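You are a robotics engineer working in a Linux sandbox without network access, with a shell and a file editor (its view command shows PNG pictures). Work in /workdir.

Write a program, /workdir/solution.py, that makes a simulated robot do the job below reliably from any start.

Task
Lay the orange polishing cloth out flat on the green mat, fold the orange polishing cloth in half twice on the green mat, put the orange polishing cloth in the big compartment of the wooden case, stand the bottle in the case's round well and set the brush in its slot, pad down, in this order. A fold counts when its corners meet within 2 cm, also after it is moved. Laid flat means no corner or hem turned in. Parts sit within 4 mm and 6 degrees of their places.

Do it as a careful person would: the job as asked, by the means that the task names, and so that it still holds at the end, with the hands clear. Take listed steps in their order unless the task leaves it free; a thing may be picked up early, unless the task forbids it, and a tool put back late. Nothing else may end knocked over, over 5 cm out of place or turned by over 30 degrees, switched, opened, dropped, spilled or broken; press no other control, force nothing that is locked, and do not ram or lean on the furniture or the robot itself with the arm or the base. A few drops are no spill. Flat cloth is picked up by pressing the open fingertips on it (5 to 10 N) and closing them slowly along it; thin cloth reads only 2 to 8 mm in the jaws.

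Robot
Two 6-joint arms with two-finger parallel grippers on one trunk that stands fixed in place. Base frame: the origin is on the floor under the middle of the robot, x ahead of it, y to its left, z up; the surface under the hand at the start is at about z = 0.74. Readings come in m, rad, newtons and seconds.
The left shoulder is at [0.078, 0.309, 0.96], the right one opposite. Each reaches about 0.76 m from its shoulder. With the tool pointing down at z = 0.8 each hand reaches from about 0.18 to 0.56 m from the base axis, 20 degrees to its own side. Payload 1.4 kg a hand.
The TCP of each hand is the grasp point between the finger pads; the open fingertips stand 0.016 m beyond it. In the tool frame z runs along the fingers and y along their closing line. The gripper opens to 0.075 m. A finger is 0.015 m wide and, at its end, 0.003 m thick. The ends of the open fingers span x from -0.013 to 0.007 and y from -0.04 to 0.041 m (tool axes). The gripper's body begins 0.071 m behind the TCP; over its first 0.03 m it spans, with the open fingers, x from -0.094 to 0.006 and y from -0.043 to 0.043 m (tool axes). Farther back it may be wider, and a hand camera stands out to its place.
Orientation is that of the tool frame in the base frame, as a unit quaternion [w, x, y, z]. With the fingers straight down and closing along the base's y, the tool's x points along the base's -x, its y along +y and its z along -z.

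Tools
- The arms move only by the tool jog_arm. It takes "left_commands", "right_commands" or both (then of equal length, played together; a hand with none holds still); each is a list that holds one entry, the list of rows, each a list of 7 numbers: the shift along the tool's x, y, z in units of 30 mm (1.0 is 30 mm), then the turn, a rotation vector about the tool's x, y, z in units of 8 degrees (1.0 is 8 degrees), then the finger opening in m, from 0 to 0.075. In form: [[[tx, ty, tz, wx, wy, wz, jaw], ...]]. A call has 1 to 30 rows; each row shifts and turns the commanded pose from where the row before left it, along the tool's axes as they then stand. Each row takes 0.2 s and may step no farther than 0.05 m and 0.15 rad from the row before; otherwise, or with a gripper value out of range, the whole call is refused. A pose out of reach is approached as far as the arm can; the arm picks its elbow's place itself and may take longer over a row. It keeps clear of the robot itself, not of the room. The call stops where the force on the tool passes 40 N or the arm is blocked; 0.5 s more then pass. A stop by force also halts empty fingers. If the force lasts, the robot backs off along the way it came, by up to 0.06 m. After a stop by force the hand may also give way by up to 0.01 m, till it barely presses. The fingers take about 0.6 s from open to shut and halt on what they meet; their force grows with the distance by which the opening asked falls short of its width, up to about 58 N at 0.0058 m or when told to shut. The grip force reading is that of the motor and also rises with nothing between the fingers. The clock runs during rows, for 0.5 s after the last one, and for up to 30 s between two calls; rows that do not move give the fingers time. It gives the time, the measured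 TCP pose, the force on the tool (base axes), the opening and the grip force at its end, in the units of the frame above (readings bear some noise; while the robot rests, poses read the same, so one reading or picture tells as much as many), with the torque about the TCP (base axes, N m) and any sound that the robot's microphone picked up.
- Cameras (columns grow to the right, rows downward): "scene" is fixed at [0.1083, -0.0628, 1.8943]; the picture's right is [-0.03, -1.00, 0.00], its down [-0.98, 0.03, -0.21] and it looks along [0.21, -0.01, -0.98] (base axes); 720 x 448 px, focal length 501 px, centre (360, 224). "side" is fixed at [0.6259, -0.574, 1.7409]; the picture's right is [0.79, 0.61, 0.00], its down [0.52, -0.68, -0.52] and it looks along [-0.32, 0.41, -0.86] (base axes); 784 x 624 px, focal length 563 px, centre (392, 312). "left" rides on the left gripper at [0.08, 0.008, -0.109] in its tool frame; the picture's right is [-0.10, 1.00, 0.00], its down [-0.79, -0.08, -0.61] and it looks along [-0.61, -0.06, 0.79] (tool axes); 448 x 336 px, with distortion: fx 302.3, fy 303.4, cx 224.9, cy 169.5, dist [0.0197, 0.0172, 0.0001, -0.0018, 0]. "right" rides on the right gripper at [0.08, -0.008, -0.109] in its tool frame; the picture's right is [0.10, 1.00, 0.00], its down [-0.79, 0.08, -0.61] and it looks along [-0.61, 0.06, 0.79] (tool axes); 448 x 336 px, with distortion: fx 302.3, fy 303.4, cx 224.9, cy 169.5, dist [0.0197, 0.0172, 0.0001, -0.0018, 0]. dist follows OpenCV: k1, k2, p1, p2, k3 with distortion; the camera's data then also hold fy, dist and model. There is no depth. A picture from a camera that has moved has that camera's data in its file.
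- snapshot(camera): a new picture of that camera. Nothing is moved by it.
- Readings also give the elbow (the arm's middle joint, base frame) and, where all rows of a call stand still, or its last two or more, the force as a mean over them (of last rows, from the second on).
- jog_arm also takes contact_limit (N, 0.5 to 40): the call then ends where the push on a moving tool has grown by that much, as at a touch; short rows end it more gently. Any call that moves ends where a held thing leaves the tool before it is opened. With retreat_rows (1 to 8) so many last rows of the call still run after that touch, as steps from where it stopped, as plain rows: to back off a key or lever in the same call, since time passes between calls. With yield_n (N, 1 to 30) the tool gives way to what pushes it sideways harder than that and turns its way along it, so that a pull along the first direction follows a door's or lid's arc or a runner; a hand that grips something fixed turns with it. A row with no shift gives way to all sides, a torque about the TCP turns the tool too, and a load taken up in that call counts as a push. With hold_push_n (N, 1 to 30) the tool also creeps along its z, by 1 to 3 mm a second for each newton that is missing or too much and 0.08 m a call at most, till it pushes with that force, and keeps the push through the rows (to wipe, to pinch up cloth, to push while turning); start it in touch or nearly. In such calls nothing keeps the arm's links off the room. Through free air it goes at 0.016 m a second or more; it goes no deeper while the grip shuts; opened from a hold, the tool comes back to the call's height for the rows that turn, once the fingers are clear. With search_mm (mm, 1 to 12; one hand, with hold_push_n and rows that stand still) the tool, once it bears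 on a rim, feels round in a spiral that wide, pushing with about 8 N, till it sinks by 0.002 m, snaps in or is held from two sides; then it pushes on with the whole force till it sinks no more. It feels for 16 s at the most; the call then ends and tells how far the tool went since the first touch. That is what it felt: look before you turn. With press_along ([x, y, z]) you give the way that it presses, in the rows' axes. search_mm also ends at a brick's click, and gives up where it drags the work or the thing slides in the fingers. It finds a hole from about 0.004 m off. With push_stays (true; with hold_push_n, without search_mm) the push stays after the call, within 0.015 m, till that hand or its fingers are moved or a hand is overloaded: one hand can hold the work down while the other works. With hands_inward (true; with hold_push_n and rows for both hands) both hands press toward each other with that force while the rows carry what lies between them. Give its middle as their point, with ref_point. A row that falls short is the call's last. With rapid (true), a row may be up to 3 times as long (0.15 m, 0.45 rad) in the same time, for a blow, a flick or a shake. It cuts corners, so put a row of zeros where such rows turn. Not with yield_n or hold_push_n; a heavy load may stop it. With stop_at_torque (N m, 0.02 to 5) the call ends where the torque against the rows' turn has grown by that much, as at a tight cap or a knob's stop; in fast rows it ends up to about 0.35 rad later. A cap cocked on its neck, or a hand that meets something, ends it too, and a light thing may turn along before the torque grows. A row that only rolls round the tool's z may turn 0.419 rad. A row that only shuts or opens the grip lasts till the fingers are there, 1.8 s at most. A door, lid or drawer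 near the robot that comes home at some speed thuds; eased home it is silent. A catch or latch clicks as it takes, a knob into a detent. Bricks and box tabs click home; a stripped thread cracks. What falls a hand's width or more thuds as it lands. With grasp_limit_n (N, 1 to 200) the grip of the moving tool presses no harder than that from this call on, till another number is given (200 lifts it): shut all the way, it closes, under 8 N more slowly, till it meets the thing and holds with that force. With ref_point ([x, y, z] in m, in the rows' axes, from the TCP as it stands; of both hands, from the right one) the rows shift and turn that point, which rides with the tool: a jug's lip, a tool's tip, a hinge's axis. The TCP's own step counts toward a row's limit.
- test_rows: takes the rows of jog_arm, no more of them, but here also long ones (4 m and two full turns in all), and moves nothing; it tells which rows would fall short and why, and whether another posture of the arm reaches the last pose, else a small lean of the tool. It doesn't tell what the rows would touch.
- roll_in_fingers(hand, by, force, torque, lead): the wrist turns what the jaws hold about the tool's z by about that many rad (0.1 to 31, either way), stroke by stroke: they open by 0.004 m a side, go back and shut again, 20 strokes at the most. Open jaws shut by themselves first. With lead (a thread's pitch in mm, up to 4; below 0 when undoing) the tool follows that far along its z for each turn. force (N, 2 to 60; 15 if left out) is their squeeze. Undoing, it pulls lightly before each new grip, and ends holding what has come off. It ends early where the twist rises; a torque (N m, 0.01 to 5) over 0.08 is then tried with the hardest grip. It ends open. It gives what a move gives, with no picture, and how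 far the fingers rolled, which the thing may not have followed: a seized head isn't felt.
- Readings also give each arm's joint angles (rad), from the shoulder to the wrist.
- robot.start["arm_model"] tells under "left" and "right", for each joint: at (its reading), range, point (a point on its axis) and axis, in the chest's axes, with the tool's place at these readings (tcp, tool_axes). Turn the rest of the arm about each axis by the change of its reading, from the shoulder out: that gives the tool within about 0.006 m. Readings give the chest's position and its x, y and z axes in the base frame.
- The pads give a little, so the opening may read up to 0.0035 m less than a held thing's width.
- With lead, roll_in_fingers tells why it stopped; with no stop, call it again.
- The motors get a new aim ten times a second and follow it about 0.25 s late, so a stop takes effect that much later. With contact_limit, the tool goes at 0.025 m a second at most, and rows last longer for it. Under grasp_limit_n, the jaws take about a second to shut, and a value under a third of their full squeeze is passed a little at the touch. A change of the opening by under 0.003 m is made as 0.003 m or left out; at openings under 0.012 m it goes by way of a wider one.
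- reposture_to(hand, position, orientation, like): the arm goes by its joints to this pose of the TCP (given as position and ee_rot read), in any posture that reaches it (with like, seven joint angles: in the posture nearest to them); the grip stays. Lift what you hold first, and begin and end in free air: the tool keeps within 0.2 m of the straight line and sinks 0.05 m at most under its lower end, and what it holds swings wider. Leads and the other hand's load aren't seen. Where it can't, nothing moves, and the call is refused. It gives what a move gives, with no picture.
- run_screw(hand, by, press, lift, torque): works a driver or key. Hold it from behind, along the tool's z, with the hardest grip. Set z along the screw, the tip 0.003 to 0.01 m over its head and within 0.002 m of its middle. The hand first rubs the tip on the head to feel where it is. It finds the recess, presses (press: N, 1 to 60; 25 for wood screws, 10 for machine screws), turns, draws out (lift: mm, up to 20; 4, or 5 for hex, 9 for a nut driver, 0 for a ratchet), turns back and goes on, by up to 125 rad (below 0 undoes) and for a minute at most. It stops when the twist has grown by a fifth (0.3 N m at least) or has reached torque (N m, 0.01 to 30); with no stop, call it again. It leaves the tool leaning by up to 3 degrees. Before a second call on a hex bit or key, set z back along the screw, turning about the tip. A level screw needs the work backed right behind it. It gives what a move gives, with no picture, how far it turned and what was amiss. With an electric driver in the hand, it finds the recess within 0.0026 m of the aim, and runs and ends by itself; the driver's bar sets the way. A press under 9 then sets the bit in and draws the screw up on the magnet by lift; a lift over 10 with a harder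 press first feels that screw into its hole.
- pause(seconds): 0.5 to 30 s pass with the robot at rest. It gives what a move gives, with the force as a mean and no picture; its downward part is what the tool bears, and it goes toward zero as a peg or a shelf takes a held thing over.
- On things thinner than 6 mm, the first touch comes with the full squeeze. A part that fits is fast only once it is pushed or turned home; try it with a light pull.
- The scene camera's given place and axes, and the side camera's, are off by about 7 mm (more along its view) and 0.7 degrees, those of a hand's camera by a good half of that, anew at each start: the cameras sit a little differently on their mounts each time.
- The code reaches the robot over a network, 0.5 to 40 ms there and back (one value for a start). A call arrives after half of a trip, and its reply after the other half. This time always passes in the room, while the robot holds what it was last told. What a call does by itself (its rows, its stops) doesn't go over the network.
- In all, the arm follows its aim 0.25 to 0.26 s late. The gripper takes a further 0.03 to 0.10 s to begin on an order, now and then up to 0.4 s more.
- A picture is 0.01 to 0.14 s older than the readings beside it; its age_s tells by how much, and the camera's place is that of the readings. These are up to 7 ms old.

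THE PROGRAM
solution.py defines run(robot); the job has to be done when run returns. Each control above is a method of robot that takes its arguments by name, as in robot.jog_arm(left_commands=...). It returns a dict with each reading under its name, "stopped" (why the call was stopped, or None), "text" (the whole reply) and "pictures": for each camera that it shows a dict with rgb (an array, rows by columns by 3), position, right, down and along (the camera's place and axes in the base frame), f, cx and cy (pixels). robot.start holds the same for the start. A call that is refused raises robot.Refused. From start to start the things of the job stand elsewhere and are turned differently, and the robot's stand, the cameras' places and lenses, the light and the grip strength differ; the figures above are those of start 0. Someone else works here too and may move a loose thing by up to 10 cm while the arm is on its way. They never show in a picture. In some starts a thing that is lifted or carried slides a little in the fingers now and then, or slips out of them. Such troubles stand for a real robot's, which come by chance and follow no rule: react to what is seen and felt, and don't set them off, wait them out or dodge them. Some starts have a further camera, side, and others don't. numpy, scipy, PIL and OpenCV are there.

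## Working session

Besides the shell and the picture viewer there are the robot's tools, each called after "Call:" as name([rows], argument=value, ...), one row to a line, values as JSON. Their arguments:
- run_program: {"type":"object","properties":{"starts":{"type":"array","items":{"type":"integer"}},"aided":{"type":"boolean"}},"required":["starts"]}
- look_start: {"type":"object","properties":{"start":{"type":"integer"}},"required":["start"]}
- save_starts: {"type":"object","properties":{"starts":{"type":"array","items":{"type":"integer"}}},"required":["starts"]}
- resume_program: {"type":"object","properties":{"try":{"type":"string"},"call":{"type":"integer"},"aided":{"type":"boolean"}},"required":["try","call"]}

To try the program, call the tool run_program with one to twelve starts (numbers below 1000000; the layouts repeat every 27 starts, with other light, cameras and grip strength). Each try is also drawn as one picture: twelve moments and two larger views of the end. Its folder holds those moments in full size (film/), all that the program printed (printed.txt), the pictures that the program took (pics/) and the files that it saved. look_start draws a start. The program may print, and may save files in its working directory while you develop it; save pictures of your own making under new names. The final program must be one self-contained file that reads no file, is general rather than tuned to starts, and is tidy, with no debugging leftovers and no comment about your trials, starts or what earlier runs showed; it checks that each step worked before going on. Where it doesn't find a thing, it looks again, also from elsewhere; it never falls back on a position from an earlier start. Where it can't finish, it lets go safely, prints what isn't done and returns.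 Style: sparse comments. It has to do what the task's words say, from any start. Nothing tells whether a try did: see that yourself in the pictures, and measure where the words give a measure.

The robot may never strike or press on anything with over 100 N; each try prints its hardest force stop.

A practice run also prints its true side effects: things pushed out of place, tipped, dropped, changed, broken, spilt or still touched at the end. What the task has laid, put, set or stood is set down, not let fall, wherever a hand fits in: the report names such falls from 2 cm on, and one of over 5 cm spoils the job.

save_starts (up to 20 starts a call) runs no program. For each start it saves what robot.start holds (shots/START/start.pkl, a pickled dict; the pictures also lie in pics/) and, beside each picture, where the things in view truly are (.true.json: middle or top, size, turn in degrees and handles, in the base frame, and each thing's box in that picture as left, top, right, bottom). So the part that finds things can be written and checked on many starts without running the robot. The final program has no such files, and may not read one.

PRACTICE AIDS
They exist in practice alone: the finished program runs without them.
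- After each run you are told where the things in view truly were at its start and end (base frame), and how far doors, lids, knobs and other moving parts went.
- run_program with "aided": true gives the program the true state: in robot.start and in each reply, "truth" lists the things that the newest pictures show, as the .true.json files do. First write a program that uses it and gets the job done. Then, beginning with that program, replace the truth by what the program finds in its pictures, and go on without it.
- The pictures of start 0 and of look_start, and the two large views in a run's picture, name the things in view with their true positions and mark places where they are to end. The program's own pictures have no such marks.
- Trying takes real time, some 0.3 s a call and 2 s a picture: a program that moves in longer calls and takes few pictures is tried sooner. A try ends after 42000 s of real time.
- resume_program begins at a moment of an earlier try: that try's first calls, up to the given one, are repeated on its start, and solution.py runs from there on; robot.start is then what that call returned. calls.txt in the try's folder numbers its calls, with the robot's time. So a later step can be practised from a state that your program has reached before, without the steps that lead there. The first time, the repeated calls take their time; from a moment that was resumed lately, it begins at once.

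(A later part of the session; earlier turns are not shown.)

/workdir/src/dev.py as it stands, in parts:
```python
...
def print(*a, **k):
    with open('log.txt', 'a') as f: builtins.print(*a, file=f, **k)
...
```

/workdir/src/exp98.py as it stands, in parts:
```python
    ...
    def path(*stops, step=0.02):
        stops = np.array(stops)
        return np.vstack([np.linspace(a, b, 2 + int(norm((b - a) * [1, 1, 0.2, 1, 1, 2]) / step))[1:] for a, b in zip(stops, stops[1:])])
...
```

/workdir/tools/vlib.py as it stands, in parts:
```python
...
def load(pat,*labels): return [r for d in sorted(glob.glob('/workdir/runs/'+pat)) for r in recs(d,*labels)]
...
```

```bash
cd /workdir && grep -v "# DEV" src/d_spread.py
```

```text
# ---------------------------------------------------------------- spreading the cloth

HEM = 0.008
ONE_LAYER = 0.0025
PATIENCE = 5000


def survey(rig, arms=()):
    views = rig.overview() + [rig.look(arm) for arm in arms]
    shape = Shape(views, Grid(rig.mat.point(0, -0.1), 0.48, 0.0015), rig.obstacles)
    return shape


def search(rig):
    """Looks for the cloth with the fixed cameras, then with each hand; None if the left hand has fetched it."""
    spots = ((rig.right, (0, -0.3)), (rig.right, (-0.15, -0.1)), (rig.right, (0.15, -0.4)), (rig.left, (-0.15, 0.1)),
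             (rig.left, (0.15, 0.2)), (rig.left, (0, 0.5)))
    shape = survey(rig)
    if shape.area < 0.003 and fetch(rig):
        return None
    for arm, spot in spots:
        if shape.area > 0.001:
            return shape
        xy = rig.mat.point(*spot)
        shape = Shape([inspect(rig, arm, at(xy), 0.25)], Grid(xy, 0.3, 0.0015), rig.obstacles)
        rig.park()
    raise Failed("the cloth is not to be seen")


def lane(rig):
    """Where across the mat both arms work best."""
    return np.clip(-rig.mat.centre[1], -0.035, 0.035)


def remote(rig):
    """From 0 to 1: how much the mat strains the left arm's reach."""
    return np.interp(norm(rig.mat.centre - rig.left.base), (0.58, 0.62), (0, 1))


def inside(xy, inward, closing, gap):
    """The spot nearest to a corner at which both open fingertips stand on the cloth."""
    sides = [way(heading(inward) + turn) for turn in (-np.pi / 4, np.pi / 4)]
    return xy + sum(u * (HEM + 0.003 * abs(cross(u, closing)) + gap / 2 * abs(u @ closing)) for u in sides)


def closer(rig, arm, xy, inward, within=0.015):
    """The corner near `xy` as the hand's camera shows it, or None if there is no cloth there."""
    view = rig.look(arm)
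    close = Shape([view], Grid(xy, 0.09, 0.0007), rig.obstacles)
    if close.area < 0.001 or np.linalg.norm(close.ring - xy, axis=1).min() > 0.04:
        return None
    for c in close.corners:
        if norm(c.xy - xy) < within and c.known > 0.5 and c.blunt < 0.01:
            return c.xy, c.inward
    return close.ring[np.argmin(np.linalg.norm(close.ring - xy, axis=1))], inward


def take(rig, corners, gap=GAP, slack=0.7, single=False):
    """Each arm pinches its corner (xy, inward, turn), the ridge being turned from the corner's middle line."""
    depth = dict.fromkeys(corners, 0.0)

    def places(arms):
        found = {}
        for arm in arms:
            xy, inward, turn = corners[arm]
            xy, ridge = xy + depth[arm] * inward, heading(inward) + turn
            spot = inside(xy, inward, way(ridge + np.pi / 2), gap)
            R = pinch_tool(rig, arm, spot, ridge, slack, 0.3 * (len(corners) - 1))
            R = pinch_tool(rig, arm, spot, ridge, 1.5, 0.3) if R is None else R
            if R is None:
                return None
            found[arm] = inside(xy, inward, R[:2, 1], gap), R
            arm.body = wrap(heading(inward) - facing(R))
        return found

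    corners = dict(corners)
    for attempt in range(3):
        arms = [arm for arm in corners if not arm.holding]
        plan = places(arms)
        if plan is None or not hover(rig, {arm: ((xy + corners[arm][0]) / 2, R) for arm, (xy, R) in plan.items()}, gap):
            return False
        for arm in arms:
            seen = closer(rig, arm, *corners[arm][:2])
            if seen is None:
                return False
            corners[arm] = (*seen, corners[arm][2])
        plan = places(arms)
        if plan is None:
            return False
        if pinch(rig, plan, gap) is None:
            return False
        again = [arm for arm in arms if not arm.holding or single and attempt < 2 and arm.width > ONE_LAYER]
        if not again:
            return True
        gap = min(gap + 0.01 * any(not arm.holding for arm in again), 0.06)
        for arm in again:
            depth[arm] += 0.02 * bool(arm.holding)
        let_go(rig, again, gap)
    return False


def release(rig, arms):
    let_go(rig, arms)
    rig.park(*arms)


def put_down(rig):
    """Lowers whatever cloth the hands hold to the mat before they let go."""
    arms = [arm for arm in rig.arms if arm.holding]
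    if arms:
        middle = np.mean([tip(arm)[:2] for arm in arms], 0)
        shift = rig.mat.point(*np.clip(rig.mat.local(middle), (-0.08, -0.3), (0.1, 0.08))) - middle
        carry(rig, {arm: [[*(tip(arm)[:2] + shift), height, facing(arm.aim[1])] for height in (tip(arm)[2], 0.015)]
                    for arm in arms})
    release(rig, rig.arms)


def trail(rig, arm, length):
    """Lets the cloth hang from one hand and draws it out on the table, its tail towards the other arm."""
    mat, s = rig.mat, arm.sign
    start = mat.point(-0.09, -0.12 * s + (s < 0) * 0.03)
    start[1] = np.clip(start[1], -0.18, 0.06)
    along = unit([np.interp(mat.centre[0], (0.5, 0.575), (0.42, 0.42 if s > 0 else 0.1)), 0.9 * s])
    yaw = heading(-along) - arm.body
    carry(rig, {arm: [[*(tip(arm)[:2] + start) / 2, 0.28, yaw], [*start, 0.35, yaw]]}, rest=1)
    shake(rig, [arm], (0, 0, -0.08))
    carry(rig, {arm: [[*(start + along * 0.12), length - 0.04, yaw],
                      [*(start + along * (length + 0.07)), 0.035 + 0.015 * s, yaw]]}, speed=0.15, least=0.45, skew=0.6)


def sweep(rig, span, path, inward, **options):
    """Takes both hands abreast through waypoints (x on the mat, height)."""
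    paths = {arm: [[*rig.mat.point(x, lane(rig) + arm.sign * span / 2), height, -arm.sign * inward - arm.body]
                   for x, height in path] for arm in rig.arms}

    def room(leaning):
        return min(apart({arm: reach(rig, arm, w[:2], w[2], w[3], *leaning) for arm, w in zip(paths, stop)})
                   for stop in zip(*paths.values()))

    leanings = (0.4, 0), (0.45, 0.4), (0.5, 0.8), (0.7, 0.4), (0.8, 0.8)
    least, skew = next((leaning for leaning in leanings if room(leaning) > 0.025), None) or max(leanings, key=room)
    carry(rig, paths, least=least, skew=skew, **options)


def between(rig):
    return norm((tip(rig.left) - tip(rig.right))[:2])


def shake(rig, arms, jerk):
    rig.send({arm: [((arm.command[0] + k * np.array(jerk), arm.command[1]), 0) for k in (1, 0, 1, 0, 1, 0, 0, 0)]
              for arm in arms}, rapid=True)


def hang(rig, longest, x, inward):
    """Lifts the cloth and parts the hands till it is taut between them; returns their span."""
    span = min(between(rig), longest)
    sweep(rig, span, [(0.0, 0.22)], inward, rest=1)
    while span < longest + 0.02 and span - between(rig) < 0.02:
        span += 0.02
        sweep(rig, span, [(0.0, 0.22)], inward, rest=1)
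    span = min(between(rig) - 0.006, longest)
    sweep(rig, span, [(x, 0.24)], inward, rest=1)
    shake(rig, rig.arms, (-0.09 * np.sign(x), 0, 0))
    return span


def lay_away(rig, inward):
    """Draws the cloth down on the mat away from the robot, which brings its lowest corners to the front."""
    span = hang(rig, 0.3, -0.14, inward)
    sweep(rig, span, [(-0.05, 0.165), (min(0.085, 0.59 - rig.mat.centre[0]), 0.015)], inward, speed=0.15)


def lay_flat(rig, inward):
    """Draws the cloth towards the robot till its near hem hangs over the table's edge, where it falls open."""
    span = hang(rig, 0.238, 0.12, inward)
    sweep(rig, span, [(0.02, 0.165), (-0.08, 0.08)], inward, speed=0.15)
    sweep(rig, span, [(-0.12, 0.05), (rig.edge, 0.04), (rig.edge - 0.01, 0.015)], inward, speed=0.15)
    shape = survey(rig, rig.arms)
    lying = np.where(shape.mask, rig.mat.local(shape.grid.xy)[..., 0] - rig.edge, 0).max(0)
    if (lying > 0.65 * SIDE).sum() <= (lying > 0).sum() / 2:
        sweep(rig, span, [(-0.1, 0.14), (0.11, 0.24), (0.05, 0.165), (-0.09, 0.015)], inward)
    release(rig, rig.arms)


def draw_up(rig, shape):
    """Drags the cloth by its far corners from the table's edge to the middle of the mat."""
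    corners = shape.box()[0]
    half = np.array([SIDE, min(norm(corners[1, 1] - corners[1, -1]) + 0.012, SIDE)]) / 2
    with suppress(Setback):
        drag_corners(rig, corners, half, (1, 1), (1, -1))
    release(rig, rig.arms)
    return survey(rig)


def corner_goal(rig, half, key):
    centre = -0.007 - 0.009 * remote(rig), lane(rig)
    return rig.mat.point(*(centre + half * np.array(key)))


def drag_corners(rig, corners, half, *keys):
    yaw = heading(corners[1, 1] - corners[1, -1] + corners[-1, 1] - corners[-1, -1]) - np.pi / 2
    stroke(rig, {arm: (corners[key] - 0.02 * way(yaw + heading(key)), corner_goal(rig, half, key) - 0.02 * unit(key))
                 for arm, key in zip(rig.arms, keys)})


def first_hold(rig, shape, tried):
    for c, arm in product(shape.corners, (rig.right, rig.left)):
        fresh = all(norm(c.xy - xy) > 0.015 for xy in tried)
        if fresh and c.known > 0.5 and pinch_tool(rig, arm, c.xy + 0.03 * c.inward, heading(c.inward)) is not None:
            tried.append(c.xy)
            return take(rig, {arm: (c.xy, c.inward, 0)}, 0.042)
    tried.clear()
    return False


def take_top(rig, arms, xy, floor=0.0, vigour=0):
    """Pinches the cloth away from its rim, where the upper layer comes up alone."""
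    gap, push, ease = ((0.04, 5, 0.02), (0.05, 8, 0), (0.06, 11, 0))[vigour]
    for arm in arms:
        pose = reach(rig, arm, xy, floor, arm.bearing(xy), 0.1)
        if arm.margin(pose) > 0.05 and pose[1][2, 2] < -0.7:
            arm.body = 0.0
            rig.swing({arm: reach(rig, arm, xy, 0.09, arm.bearing(xy), np.arccos(-pose[1][2, 2]))}, jaw=gap)
            return pinch(rig, {arm: (xy, pose[1])}, gap, push, floor + 0.003, ease)
    return False


def take_tail(rig, holder):
    """The free hand takes the corner that is farthest from the other one's hold."""
    length = 0.27
    for _ in range(3):
        trail(rig, holder, length)
        shape, grip = survey(rig), tip(holder)[:2]
        must(shape.area > 0.001, "the cloth is hidden")
        far = np.linalg.norm(shape.ring - grip, axis=1)
        if far.max() < 0.17:
            break
        tails = [(c.xy, c.inward) for c in shape.corners if norm(c.xy - grip) > far.max() - 0.03]
        xy, inward = tails[0] if tails else (shape.ring[np.argmax(far)], shape.inward[np.argmax(far)])
        if take(rig, {rig.other(holder): (xy, inward, 0)}, 0.04):
            return True
        release(rig, [rig.other(holder)])
        length = np.clip(far.max() - 0.015, 0.19, 0.3)
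    return False


def open_out(rig, holder):
    """The holder changes over to a corner next to the other hand's; the cloth is then laid down by these two."""
    lay_away(rig, np.pi / 2)
    holder, free = rig.other(holder), holder
    let_go(rig, [free])
    peer(rig, free, rig.mat.point(0, lane(rig)))
    shape, grip = survey(rig, [free]), tip(holder)[:2]
    c = next((c for c in shape.corners if 0.14 < norm(c.xy - grip) < 0.26 and c.xy[0] < grip[0] - 0.07), None)
    if c and take(rig, {free: (c.xy, c.inward, np.pi / 4 * np.sign(cross(c.inward, grip - c.xy)))}, single=True):
        lay_flat(rig, np.pi / 4)


def peer(rig, arm, xy):
    """Turns the hand's camera on this place from the arm's own side, clear of the other hand."""
    for tilt in (0.0, 0.15, 0.3, 0.45):
        R = tool(arm.bearing(xy) - 0.5 * arm.sign, tilt)
        pose = at(xy) - R @ (arm.lens + 0.33 * unit([-0.6, 0, 0.8])), R
        if arm.margin(pose) > 0.05 and clear(rig, pose) and apart({arm: pose, rig.other(arm): rig.other(arm).aim}) > 0.04:
            return rig.swing({arm: pose})
    return rig.park(arm)


def stretch(rig, shape):
    """Drags the corners, two opposite ones at a time, to where those of the flat cloth belong. Wrinkles that would
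    skew the folds make one diagonal short; that one is pulled farther."""
    short, extra, last, misfits = 1 if shape.skew() > 0 else -1, 0.0025, None, []
    for _ in range(5):
        _, yaw, misfit = shape.misfit(FLAT)
        misfits.append(misfit)
        skew = short * shape.skew()
        stuck = len(misfits) > 2 and misfits[-1] > max(0.6 * misfits[-3], 0.007 + rig.curl)
        if stuck or last and is_flat(rig, shape) and -0.009 < skew < 0.001:
            break
        extra += 0.004 * (skew > 0.001)
        last = short if skew > 0.001 or last != short and skew > -0.009 else -short
        last = last if abs(yaw - rig.mat.yaw) < 0.25 else -int(np.sign(yaw))
        drag_corners(rig, shape.box()[0], SIDE / 2 + extra * (last == short), (-last, 1), (last, -1))
        shape = survey(rig)
        must(shape.area > 0.5 * SIDE ** 2, "the cloth has been rumpled")
    return shape


def is_flat(rig, shape):
    centre, yaw, misfit = shape.misfit(FLAT, rig.curl)
    return (misfit < 0.0065 and abs(yaw - rig.mat.yaw) < 0.12 and abs(rig.mat.local(centre)[1] - lane(rig)) < 0.02
            and (np.abs(rig.mat.local(shape.ring)) < MAT_HALF).all() and shape.chamfer(FLAT) < 0.007 + rig.curl)


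def slide_near(rig, shape):
    """Brings the cloth's far corners within reach."""
    corners, inner = shape.box()[0], shape.grid.xy[shape.depth() > 0.018]
    back = rot([0, 0, np.pi / 2 - heading(corners[1, 1] - corners[1, -1])])[:2, :2]
    strokes = {}
    for arm in rig.arms:
        spots = inner[workable(rig, arm, inner)]
        must(len(spots), "the cloth is out of reach")
        xy = spots[np.argmin(np.linalg.norm(spots - 0.4 * corners[-1, arm.sign] - 0.6 * corners[1, arm.sign], axis=1))]
        x, y = back @ (xy - (corners[1, 1] + corners[1, -1]) / 2)
        strokes[arm] = xy, rig.mat.point(max(0.03 + x, rig.edge + 0.015), np.clip(lane(rig) / 2 + y, -0.2, 0.14))
    stroke(rig, strokes)
    shape = survey(rig)
    must(shape.area > 0.001, "the cloth is hidden")
    return shape


def relay(rig, shape, again):
    """Takes a half spread cloth by the hem that shows best and lays it anew. Large flaps fall open as it hangs;
    small ones that are tucked under come on top when it is turned over."""
    frame = cv2.boxPoints(cv2.minAreaRect(shape.ring.astype(np.float32)))
    lacks = {key: np.linalg.norm(frame - xy, axis=1).min() for key, xy in shape.box()[0].items()}
    end = -1 if max(lacks[1, 1], lacks[1, -1]) > max(0.04, lacks[-1, 1], lacks[-1, -1]) else 1
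    corners = (slide_near(rig, shape) if end > 0 else shape).box()[0]
    ahead = heading(corners[end, 1] - corners[end, -1]) + end * np.pi / 2
    turns = {arm: end * arm.sign * np.pi / 4 for arm in rig.arms}
    must(take(rig, {arm: (corners[end, arm.sign], way(ahead + turn), turn) for arm, turn in turns.items()}, slack=0.6),
         "the hands did not get hold of the corners")
    if again and end < 0:
        lay_away(rig, np.pi / 4)
        release(rig, rig.arms)
    else:
        lay_flat(rig, np.pi / 2 + end * np.pi / 4)


def workable(rig, arm, xy):
    """Where the fingertips may bear on the table."""
    x, y = rig.mat.local(xy).T
    beside_case = y < np.interp(x, (0.07, 0.11), (0.145, 0.19))
    past_trunk = (xy[:, 0] > 0.33) | (arm.sign * xy[:, 1] > 0.03)
    in_reach = np.linalg.norm(xy - arm.base, axis=1) < 0.66
    return (x > rig.edge + 0.015) & (y > -0.3) & beside_case & past_trunk & in_reach


def wipe(rig, shape, through, course):
    """One hand draws the cloth back to the middle of the mat by its rim and pins it there. The other wipes away
    from it, which unrolls the flaps that lie on top."""
    arm, pin = rig.arms if np.sin(course) > 0.2 * np.cos(course) else rig.arms[::-1]
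    along = way(course)
    line = through + np.arange(-0.45, 0.3, 0.001)[:, None] * along
    depth = shape.grid.value(shape.depth(), line)
    free = {hand: np.nonzero(workable(rig, hand, line))[0] for hand in rig.arms}
    spots = free[pin][depth[free[pin]] > 0.014]
    must(len(spots) and len(free[arm]), "the cloth is out of reach")
    flap = int(np.clip(1000 * (0.38 - np.ptp(shape.ring @ along)), 30, 130))
    end = np.nonzero(depth > 0)[0][-1] + flap
    back = max(1000 * (line[spots[0]] - rig.mat.point(-0.02, 0)) @ along + 120, end - max(flap - 50, 0) - free[arm][-1])
    back = int(np.clip(back, 0, spots[0] - free[pin][0]))
    held, end = spots[0] - back, end - back
    start = max(held + 25, end - 2 * flap - 20)

    def pair(places, heights, aside=0.0):
        poses = {}
        for hand in (arm, pin, arm):
            xy = line[int(np.clip(places[hand is arm], *free[hand][[0, -1]]))] + [0, aside * hand.sign]
            poses[hand] = nearest(rig, hand, xy, heights[hand is arm], tool(0, 0.15, -0.55 * hand.sign),
                                  poses.get(rig.other(hand)))
        if apart(poses) > 0.015:
            return poses
        must(places[1] - places[0] < 80, "there is no room for both hands")
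        return pair((places[0], places[1] + 15), heights, aside)

    def go(*stages):
        must(rig.move({hand: [stage[hand] for stage in stages] for hand in rig.arms}, speed=0.12))

    first = spots[0], max(spots[0] + 25, start)
    steps = [(pair((i, max(i + 25, start)), (0.001, 0.04)), (4, 0)) for i in np.r_[[spots[0]] * 2, spots[0]:held:-14]]
    steps += [(pair((held, start), (0.001, height)), (7, 0)) for height in (0.04, 0.02, 0.006)]
    steps += [(pair((held, i), (0.001, 0.001)), (7, 1.5)) for i in np.r_[start, start:end:20, end, end]]
    must(rig.swing(pair(first, (0.08, 0.08), 0.04), jaw=0))
    go(pair(first, (0.035, 0.05)), pair(first, (0.008, 0.04)))
    must(rig.send({hand: [(hand.pressing(poses[hand], push[hand is arm]), 0) for poses, push in steps]
                   for hand in rig.arms}))
    go(*(pair((held, end), (height, height)) for height in (0.015, 0.06)))


def creases(shape):
    """The straight stretches of the outline that are not hems, as (middle, outward course), the likeliest first."""
    found, yaw = [], np.radians(cv2.minAreaRect(shape.ring.astype(np.float32))[2])
    for course in np.radians(np.arange(0, 360, 3)):
        far = shape.ring @ way(course)
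        brink = shape.ring[far > far.max() - 0.004]
        side = cross(way(course), brink)
        ends = brink[[side.argmin(), side.argmax()]]
        squared = any(c.cost < 5 and np.linalg.norm(ends - c.xy, axis=1).min() < 0.02 for c in shape.corners)
        aligned = shape.area > 0.75 * SIDE ** 2 and abs(wrap(course - yaw, np.pi / 2)) < 0.3
        weight = 0 if np.ptp(far) > 0.235 and (squared or aligned) else 0.3 if squared else 1
        found.append((np.ptp(side), weight, ends.mean(0), course))
    longest = ndi.maximum_filter1d([f[0] for f in found], 13, mode="wrap")
    found = [f for f, most in zip(found, longest) if f[0] == most > 0.022 and f[1]]
    return [f[2:] for f in sorted(found, key=lambda f: -f[0] * f[1])]


def smooth(rig, shape):
    """Wipes across each crease of the outline till none of them opens any farther, and stretches the cloth if it is open."""
    vain, stretched = [], False
    for _ in range(14):
        astray = shape.centre - rig.mat.point(-0.02, 0)
        targets = [(shape.centre, heading(astray))] * (norm(astray) > 0.08)
        targets += [t for t in creases(shape) if all(abs(wrap(t[1] - course)) > 0.5 for course in vain)]
        if not targets:
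            if stretched or shape.area < 0.83 * SIDE ** 2 or shape.box()[1] > 0.022:
                break
            shape, stretched = stretch(rig, shape), True
            if is_flat(rig, shape):
                break
            continue
        try:
            wipe(rig, shape, *targets[0])
        except Setback:
            if norm(astray) > 0.08:
                break
        finally:
            back_off(rig, rig.arms)
            rig.park()
        area, shape, stretched = shape.area, survey(rig), False
        must(shape.area > 0.001, "the cloth is hidden")
        gain = (shape.area - area) / SIDE ** 2
        vain = [] if gain > 0.12 else vain + [targets[0][1]] * bool(gain < 0.035)
    return shape


def spread(rig, layered):
    """Works the cloth open till it lies flat. Flaps that are tucked under come on top as it is turned over."""
    tried, relays, trails = [], 0, 0
    while rig.time < PATIENCE:
        try:
            holder = next((arm for arm in rig.arms if arm.holding), None)
            if holder and trails < 3:
                release(rig, [rig.other(holder)])
                relays, trails = 0, trails + 1
                layered = not take_tail(rig, holder)
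                if not layered:
                    open_out(rig, holder)
            put_down(rig)
            trails, shape = 0, search(rig)
            if shape is None:
                continue
            local = rig.mat.local(shape.ring)
            if local[:, 0].min() < rig.edge + 0.008 and np.abs(local[:, 1]).max() < 0.25:
                shape = draw_up(rig, shape)
                must(shape.area > 0.001, "the cloth is hidden")
            if shape.area > 0.6 * layered * SIDE ** 2 and norm(shape.centre - rig.mat.centre) < 0.17:
                shape = smooth(rig, shape)
            if is_flat(rig, shape):
                return shape
            if shape.misfit(FLAT, 0.02)[2] < 0.009:
                rig.curl = min(rig.curl + 0.003, 0.012)
            if shape.area > 0.53 * SIDE ** 2 and relays < 4:
                relays += 1
                relay(rig, shape, relays % 2 == 0)
            elif not (layered and take_top(rig, rig.arms[::-1], shape.deepest())):
                release(rig, rig.arms)
                layered = not first_hold(rig, survey(rig) if layered else shape, tried)
        except (Setback, *UNCLEAR) as setback:
            print("Trying again:", setback)
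    raise Failed("the cloth would not lie flat")
```

```bash
cd /workdir/tools && cat > g1.py <<'E'
import sys,glob,json,cv2,numpy as np,os
run,mx,my=sys.argv[1],float(sys.argv[2]),float(sys.argv[3]); a,b,step=map(int,sys.argv[4:7]); name=sys.argv[7]; W=int(sys.argv[8]) if len(sys.argv)>8 else 104
d='/workdir/runs/'+run
T={int(l.split()[0]):float(l.split()[1]) for l in open(d+'/calls.txt')}
fs=sorted(glob.glob(d+'/pics/*_scene.png'),key=lambda f:int(os.path.basename(f).split('_')[0]))
fs=[f for f in fs if a<=int(os.path.basename(f).split('_')[0])<=b][::step]
print(len(fs))
ims=[]
for f in fs:
    c=json.load(open(f[:-3]+'json')); v=np.array([mx-0.02,my,0.74])-c['position']
    u=c['cx']+c['f']*(v@c['right'])/(v@c['along']); w=c['cy']+c['f']*(v@c['down'])/(v@c['along'])
    im=cv2.getRectSubPix(cv2.imread(f),(190,170),(u,w)); im=cv2.resize(im,(W,W*170//190),interpolation=cv2.INTER_AREA if W<190 else cv2.INTER_CUBIC)
    n=int(os.path.basename(f).split('_')[0]); cv2.putText(im,'%d'%n,(1,10),0,0.38,(255,255,255),1); ims.append(im)
cols=1664//W
while len(ims)%cols: ims.append(ims[0]*0)
cv2.imwrite('/workdir/view/%s.png'%name,np.vstack([np.hstack(ims[i:i+cols]) for i in range(0,len(ims),cols)]))
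E
python3 g1.py 270_start1001 0.525 -0.005 0 9999 2 a & python3 g1.py 270_start1011 0.475 -0.005 900 9999 1 b; wait
```

```text
147
180
```

View /workdir/view/a.png

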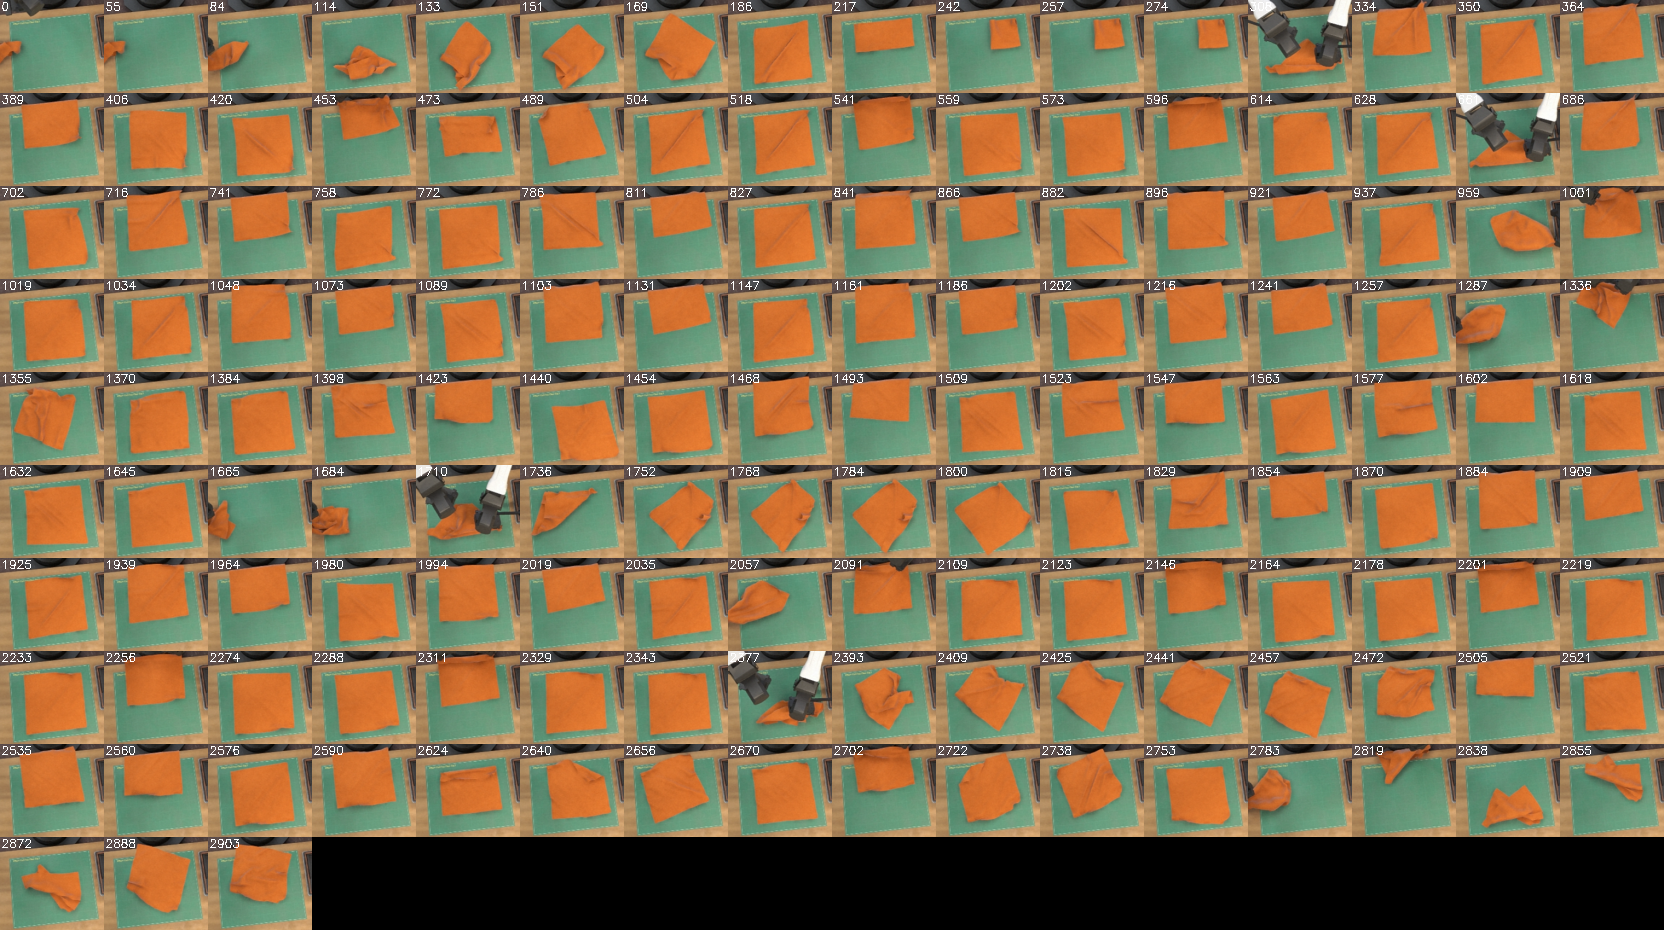

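View /workdir/view/b.png

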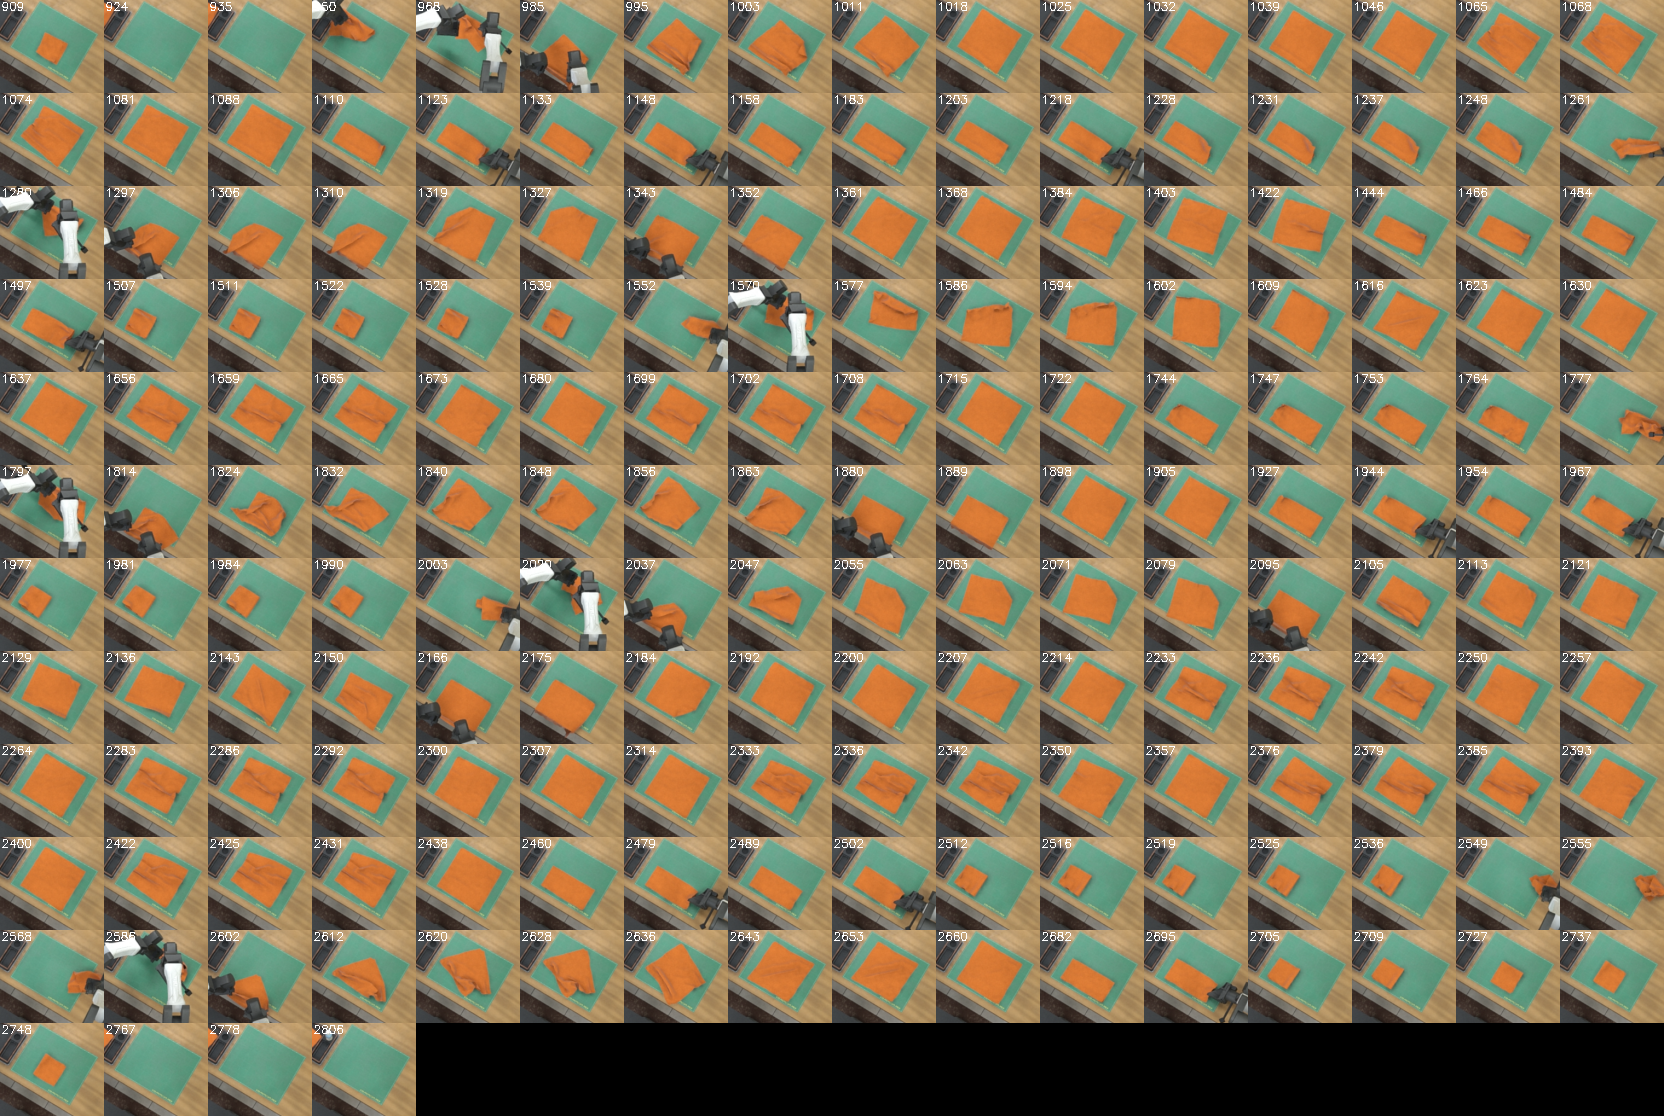

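```bash
cd /workdir && sed -n '1,/^def toe/p' src/e_fold.py | grep -v "# DEV"; sed -n '/^class Shape/,/^def [a-z_]*(/p' src/c_see.py | grep -v "# DEV"; sed -n '/    def calibrate/,$p' src/a_core.py | grep -v "# DEV" | head -70
```

```text
# ---------------------------------------------------------------- folding and packing the cloth

FOUR_LAYERS, PLEATED, BUNCHED = 0.00278, 0.00235, 0.006
MEETING = 0.0185
LOOSE = 0.006  # corners that still stand up from the folding look this much farther apart
SHOVEL, BITE, MOUTH = 1.05, 0.026, 0.04
BRINK = (-0.04, 0.07), (-0.015, 0.04), (0.03, 0.028)
ALONG = np.arange(0.031, 0.061, 0.001)


def unmoved(view, shape):
    """Whether a hand's camera still finds the cloth where the survey did."""
    cloth, bare = (view.sample(mask, shape.grid.points(height)) > 0.5
                   for mask, height in zip(cloth_pixels(view), (0.01, 0.002)))
    depth = shape.depth()
    steep = np.linalg.norm(shape.grid.xy - view.pos[:2], axis=-1) < 1.6 * (view.pos[2] - TABLE)
    wrong = steep & bare & (depth > 0.012) | largest(steep & cloth) & (depth < -0.015) & (depth > -0.035)
    return wrong.sum() * shape.grid.step ** 2 < 0.001


def halved(rig, places, lead):
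    """Raises the ridge a little and tells whether the cloth then reaches equally far on both sides of each hand."""
    rig.move({arm: tipped(xy, 0.03, R) for arm, (xy, R) in places.items()}, speed=0.08, rest=1)
    spans = []
    for arm in places:
        view, grip, yaw = rig.look(arm), tip(arm)[:2] + lead, facing(arm.pose[1])
        for side in (1, -1):
            points = np.array([[at(grip + t * way(yaw) + s * way(yaw + side * np.pi / 2), 0.002)
                                for s in np.arange(0.05, 0.135, 0.001)] for t in np.arange(0, 0.025, 0.003)])
            spans.append(0.05 + 0.001 * np.median(view.sample(cloth_pixels(view)[0], points).sum(1)))
    return np.ptp(spans) < 0.0145


def take_middle(rig, shape):
    """Both hands pinch the cloth's middle line, each on its own side."""
    corners = shape.box()[0]
    hems = {side: (corners[1, side] + corners[-1, side]) / 2 for side in (1, -1)}
    centre, across = (hems[1] + hems[-1]) / 2, unit(hems[1] - hems[-1])
    centre = (rim(shape, centre, across) + rim(shape, centre, -across)) / 2
    lead = 0.0025 * way(heading(across) - np.pi / 2)
    places = {arm: (centre - lead + arm.sign * 0.076 * across, tool(heading(-arm.sign * across), 0.47)) for arm in rig.arms}
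    if min(arm.margin(tipped(xy, 0, R)) for arm, (xy, R) in places.items()) < 0.04:
        near = {arm: corners[-1, arm.sign] + 0.014 * np.array([1, -arm.sign]) for arm in rig.arms}
        stroke(rig, {arm: (xy, xy + [-0.022, 0.004]) for arm, xy in near.items()})
        raise Setback("the cloth was out of reach")
    above = {arm: tipped(centre + arm.sign * 0.116 * across, 0.06, R) for arm, (xy, R) in places.items()}
    must(rig.swing(above, jaw=GAP))
    must(all(unmoved(rig.look(arm), shape) for arm in places), "the cloth has been moved")
    if not (pinch(rig, places, ease=0.019) and halved(rig, places, lead)):
        iron(rig, places, GAP + 0.004, 2.4)
        raise Setback("the pinch missed the middle")


def fold_once(rig, shape):
    """Both hands lift the cloth by its middle line and draw it over the table's edge, one half on the other."""
    mat = rig.mat
    take_middle(rig, shape)
    span, (x, y) = between(rig) + 0.006, mat.local((tip(rig.left) + tip(rig.right)) / 2)
    crease = np.clip(mat.local([0.48, 0])[0], -0.005, 0.05) - 0.015 - 0.012 * remote(rig)

    def pose(arm, xy, height):
        R = tool(mat.yaw - arm.sign * np.pi / 2, 0.47)
        return tipped(xy, height, R) if arm.margin(tipped(xy, height, R)) > 0.06 else nearest(rig, arm, xy, height, R)

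    def go(path, y=lane(rig), span=span, **options):
        goals = {arm: [pose(arm, mat.point(x, y + arm.sign * span / 2), height) for x, height in path] for arm in rig.arms}
        must(rig.move(goals, **options) or not rig.left.holding)

    go([(x - 0.01, 0.06), (x - 0.06, 0.14)], y, speed=0.1)
    go([(rig.edge - 0.045, 0.14)], rest=2)
    go([*[(rig.edge + s, height) for s, height in BRINK], (rig.edge + 0.075, 0.004), (crease, 0.004)], speed=0.12, rest=1)
    rig.left.holding = rig.right.holding = 0.0
    go([(crease + 0.012, 0.008)], speed=0.06, jaw=0.02, rest=2)
    go([(crease + 0.045, 0.01), (crease + 0.055, 0.05)], speed=0.06, jaw=OPEN)
    go([(crease, 0.08)], span=0.23)


def toe(arm, width):
class Shape:
    """The cloth's outline on the table, as these views show it."""

    def __init__(self, views, grid, hidden=(), height=0.001, dimmest=ON_MAT):
        self.grid, points = grid, grid.points(height)
        seen, free = [], []
        for view in views:
            cloth, bare = cloth_pixels(view, dimmest)
            seen.append(view.sample(cv2.GaussianBlur(cloth.astype(np.float32), (0, 0), 0.6), points))
            free.append(view.sample(cv2.GaussianBlur(bare.astype(np.float32), (0, 0), 0.6), points))
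        self.grain = min(norm(v.pos - points[len(points) // 2, len(points) // 2]) / v.K[0, 0] for v in views)
        self.bare = np.max(free, 0) > 0.5
        mask = (np.max(seen, 0) > 0.5) & ~self.bare
        for centre, half, _ in hidden:
            mask &= (np.abs(grid.xy - centre) > half).any(-1)
        self.mask = ndi.binary_fill_holes(largest(ndi.binary_opening(mask, iterations=1)))
        self.area = self.mask.sum() * grid.step ** 2
        self.corners = []
        if self.area < 0.001:
            return
        self.centre = grid.xy[self.mask].mean(0)
        ring = cv2.findContours(self.mask.astype(np.uint8), cv2.RETR_EXTERNAL, cv2.CHAIN_APPROX_NONE)[0][0][:, 0, ::-1]
        ring = ndi.gaussian_filter1d(grid.origin + ring * grid.step, 1.0, axis=0, mode="wrap")
        run = np.r_[0, np.cumsum(np.linalg.norm(np.roll(ring, -1, 0) - ring, axis=1))]
        self.spacing = 0.001
        even = np.arange(0, run[-1], self.spacing)
        ring = np.stack([np.interp(even, run, np.r_[c, c[0]]) for c in ring.T], 1)
        self.ring = ring = ring if cross(ring, np.roll(ring, -1, 0)).sum() > 0 else ring[::-1]
        along = unit(np.roll(ring, -8, 0) - np.roll(ring, 8, 0))
        self.inward = np.c_[-along[:, 1], along[:, 0]]
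        self.sure = grid.value(self.bare, ring - self.inward * (0.002 + 1.5 * self.grain)) > 0.5
        ahead, behind = unit(np.roll(ring, -18, 0) - ring), unit(ring - np.roll(ring, 18, 0))
        bend = np.arctan2(cross(behind, ahead), (behind * ahead).sum(1))
        peaks = np.nonzero((bend > 0.6) & (bend == ndi.maximum_filter1d(bend, 25, mode="wrap")))[0]
        self.corners = sorted((Corner(self, i) for i in peaks), key=lambda c: c.cost)

    def depth(self):
        """How far each place lies inside the outline."""
        return (ndi.distance_transform_edt(self.mask) - ndi.distance_transform_edt(~self.mask)) * self.grid.step

    def deepest(self, among=True):
        return self.grid.xy.reshape(-1, 2)[np.argmax(self.depth() * among)]

    def box(self):
        """The four outermost points, by their signs along x and y, and how far the outline strays from their sides."""
        yaw = wrap(np.radians(cv2.minAreaRect(self.ring.astype(np.float32))[2]), np.pi / 2)
        keys = (1, 1), (-1, 1), (-1, -1), (1, -1)
        points = np.array([self.ring[np.argmax(self.ring @ way(yaw + heading(key)))] for key in keys])
        outside = cross(self.ring[:, None] - points, unit(np.roll(points, -1, 0) - points)).max(1)
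        return dict(zip(keys, points)), np.abs(outside).max()

    def misfit(self, size, curl=0.0):
        """The pose of the rectangle of this size that fits best, and the outline's greatest distance from it.
        Corners that curl up look short, so they get this allowance."""
        centre, half = self.centre, np.array(size) / 2
        yaw = wrap(np.radians(cv2.minAreaRect(self.ring.astype(np.float32))[2]), np.pi / 2)
        for _ in range(4):
            axes = rot([0, 0, yaw])[:2, :2]
            local = (self.ring - centre) @ axes
            over = np.abs(local) - half
            out = axes.T[np.argmax(over, 1)] * np.sign(local[np.arange(len(local)), np.argmax(over, 1)])[:, None]
            step = np.linalg.lstsq(np.c_[out, cross(self.ring - centre, out)], over.max(1), rcond=None)[0]
            centre, yaw = centre + step[:2], yaw + step[2]
        blunt = [np.linalg.norm(local - half * key, axis=1).min() - self.grain for key in product((-1, 1), repeat=2)]
        stray = np.abs(over.max(1)) - curl * (over.min(1) > -0.03)
        return centre, yaw, max(stray.max(), max(blunt) - curl)

    def chamfer(self, size):
        """How far the bluntest corner falls short of where its hems would meet."""
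        centre, yaw, _ = self.misfit(size)
        gaps = []
        for key in product((-1, 1), repeat=2):
            over = (self.ring - centre) @ rot([0, 0, yaw])[:2, :2] * key - np.array(size) / 2
            hems = [np.median(over[(over[:, k] > -0.04) & (np.abs(over[:, 1 - k] + 0.035) < 0.012), k]) for k in (0, 1)]
            gaps.append((sum(hems) - over.sum(1).max()) / np.sqrt(2))
        return max(gaps)

    def skew(self):
        """By how much the far hem of the flat cloth is shifted to the left of the near one."""
        centre, yaw, _ = self.misfit(FLAT)
        x, y = ((self.grid.xy[self.mask] - centre) @ rot([0, 0, yaw])[:2, :2]).T
        return SIDE * np.corrcoef(x, y)[0, 1]

    def fits(self, size, within):
        return self.area > 0.7 * size[0] * size[1] and self.misfit(size)[2] < within


def shadows(view, points, cloth, *blurs):
    def calibrate(self, views, mat):
        edges = [(v, v.rays(uv)) for v in views for uv in [mat_edge(v)] if len(uv) > 10]
        tips = find_fingertips(views)
        if len(edges) < 4:
            return False
        loose = np.linalg.inv(np.diag(np.repeat([0.0004, 0.0012], 3) ** 2))
        self.error = np.zeros(len(PRIOR))
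        for k in range(22):
            H, g = np.diag(1 / PRIOR ** 2), -self.error / PRIOR ** 2
            misses = []
            for view, rays in edges:
                self.place(view)
                r, J = mat.misfit(view.pos, view.R, rays)
                misses.append(np.abs(r))
                T = self.slopes(view)
                Jw = J / (1.44 * (max(1.0, 40 * 0.7 ** k) ** 2 + r ** 2))[:, None]
                keep = T.T @ loose @ np.linalg.inv(loose + J.T @ Jw)
                H += keep @ J.T @ Jw @ T
                g -= keep @ Jw.T @ r
            for tip, ray in zip(FINGERTIPS, tips):
                axes = self.lens_axes @ rot(self.error[14:17])
                c = axes.T @ (tip - self.lens - self.error[11:14])
                P = np.array([[1, 0, -c[0] / c[2]], [0, 1, -c[1] / c[2]]]) / c[2] / 0.0018
                J = np.zeros((2, len(PRIOR)))
                J[:, 11:14], J[:, 14:17] = -P @ axes.T, P @ np.cross(np.eye(3), c)
                r = (c[:2] / c[2] - ray[:2] / ray[2]) / 0.0018
                w = 1 / (1 + (norm(r) / max(4.0, 100 * 0.5 ** k)) ** 2)
                H += w * J.T @ J
                g -= w * J.T @ r
            step = np.linalg.solve(H, g)
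            self.error = self.error + step * min(1, 4 * 0.85 ** k, 3 / np.abs(step / PRIOR).max())
        for view in views:
            self.place(view)
        self.fit = np.median(np.concatenate(misses))
        return self.fit < 0.8


def find_fingertips(views):
    light = np.median([v.rgb.astype(np.float32).sum(2) for v in views], 0)
    found = []
    for left in (90, 250):
        patch = light[85:190, left:left + 110]
        dark = cv2.resize(patch, None, fx=4, fy=4) < np.percentile(patch, [3, 60]).mean()
        v, u = np.nonzero(largest(dark))
        top = v < v.min() + 6
        found.append([(u[top].mean() + 0.5) / 4 - 0.5 + left, v.min() / 4 + 84.5])
    return views[0].rays(found)


def largest(mask):
    labels, count = ndi.label(mask)
    return labels == np.argmax(np.bincount(labels[mask])) if count else mask


# ---------------------------------------------------------------- the mat

def greenness(rgb, blur=0.8):
    im = cv2.GaussianBlur(rgb.astype(np.float32), (0, 0), blur)
    light = im.sum(2) + 10
    green = (im[..., 1] - im[..., 0]) / light
    return green, light, (green > 0.03) & (im[..., 1] > im[..., 2]) & (light > 120)


def chroma(rgb, blur=0.7):
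    """Redness, yellowness and brightness, all as logarithms."""
    log = np.log(cv2.GaussianBlur(rgb.astype(np.float32), (0, 0), blur) + 4)
    return np.dstack([log[..., 0] - log[..., 1], log[..., 1] - log[..., 2], log[..., 0]])


def mat_edge(view):
```

```bash
cd /workdir/tools && cat > g2.py <<'E'
import sys,glob,json,cv2,numpy as np,os
run,mx,my=sys.argv[1],float(sys.argv[2]),float(sys.argv[3]); half=float(sys.argv[4]); cam=sys.argv[5]; W=int(sys.argv[6]); ns=list(map(int,sys.argv[7:]))
d='/workdir/runs/'+run
allf={int(os.path.basename(f).split('_')[0]):f for f in glob.glob(d+'/pics/*_%s.png'%cam)}
ims=[]
for n in ns:
    k=min(allf,key=lambda k:abs(k-n)); f=allf[k]
    c=json.load(open(f[:-3]+'json')); g=np.linspace(half,-half,W)
    P=np.stack([*np.meshgrid(mx+g,my+g,indexing='ij'),np.full((W,W),0.741)],-1)-c['position']
    z=P@c['along']; u=c['cx']+c['f']*(P@c['right'])/z; w=c['cy']+c['f']*(P@c['down'])/z
    im=cv2.remap(cv2.imread(f),u.astype(np.float32),w.astype(np.float32),cv2.INTER_CUBIC); cv2.putText(im,'%d'%k,(1,12),0,0.45,(255,255,255),1); ims.append(im)
cols=min(len(ims),1664//W)
while len(ims)%cols: ims.append(ims[0]*0)
cv2.imwrite('/workdir/view/a.png',np.vstack([np.hstack(ims[i:i+cols]) for i in range(0,len(ims),cols)]))
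E
python3 g2.py 270_start1001 0.51 -0.005 0.17 side 330 186 195 357 573 772 1034 1384 1454 1645 1925 2123 2178 2288 2343 2521
```

```text
(no output)
```

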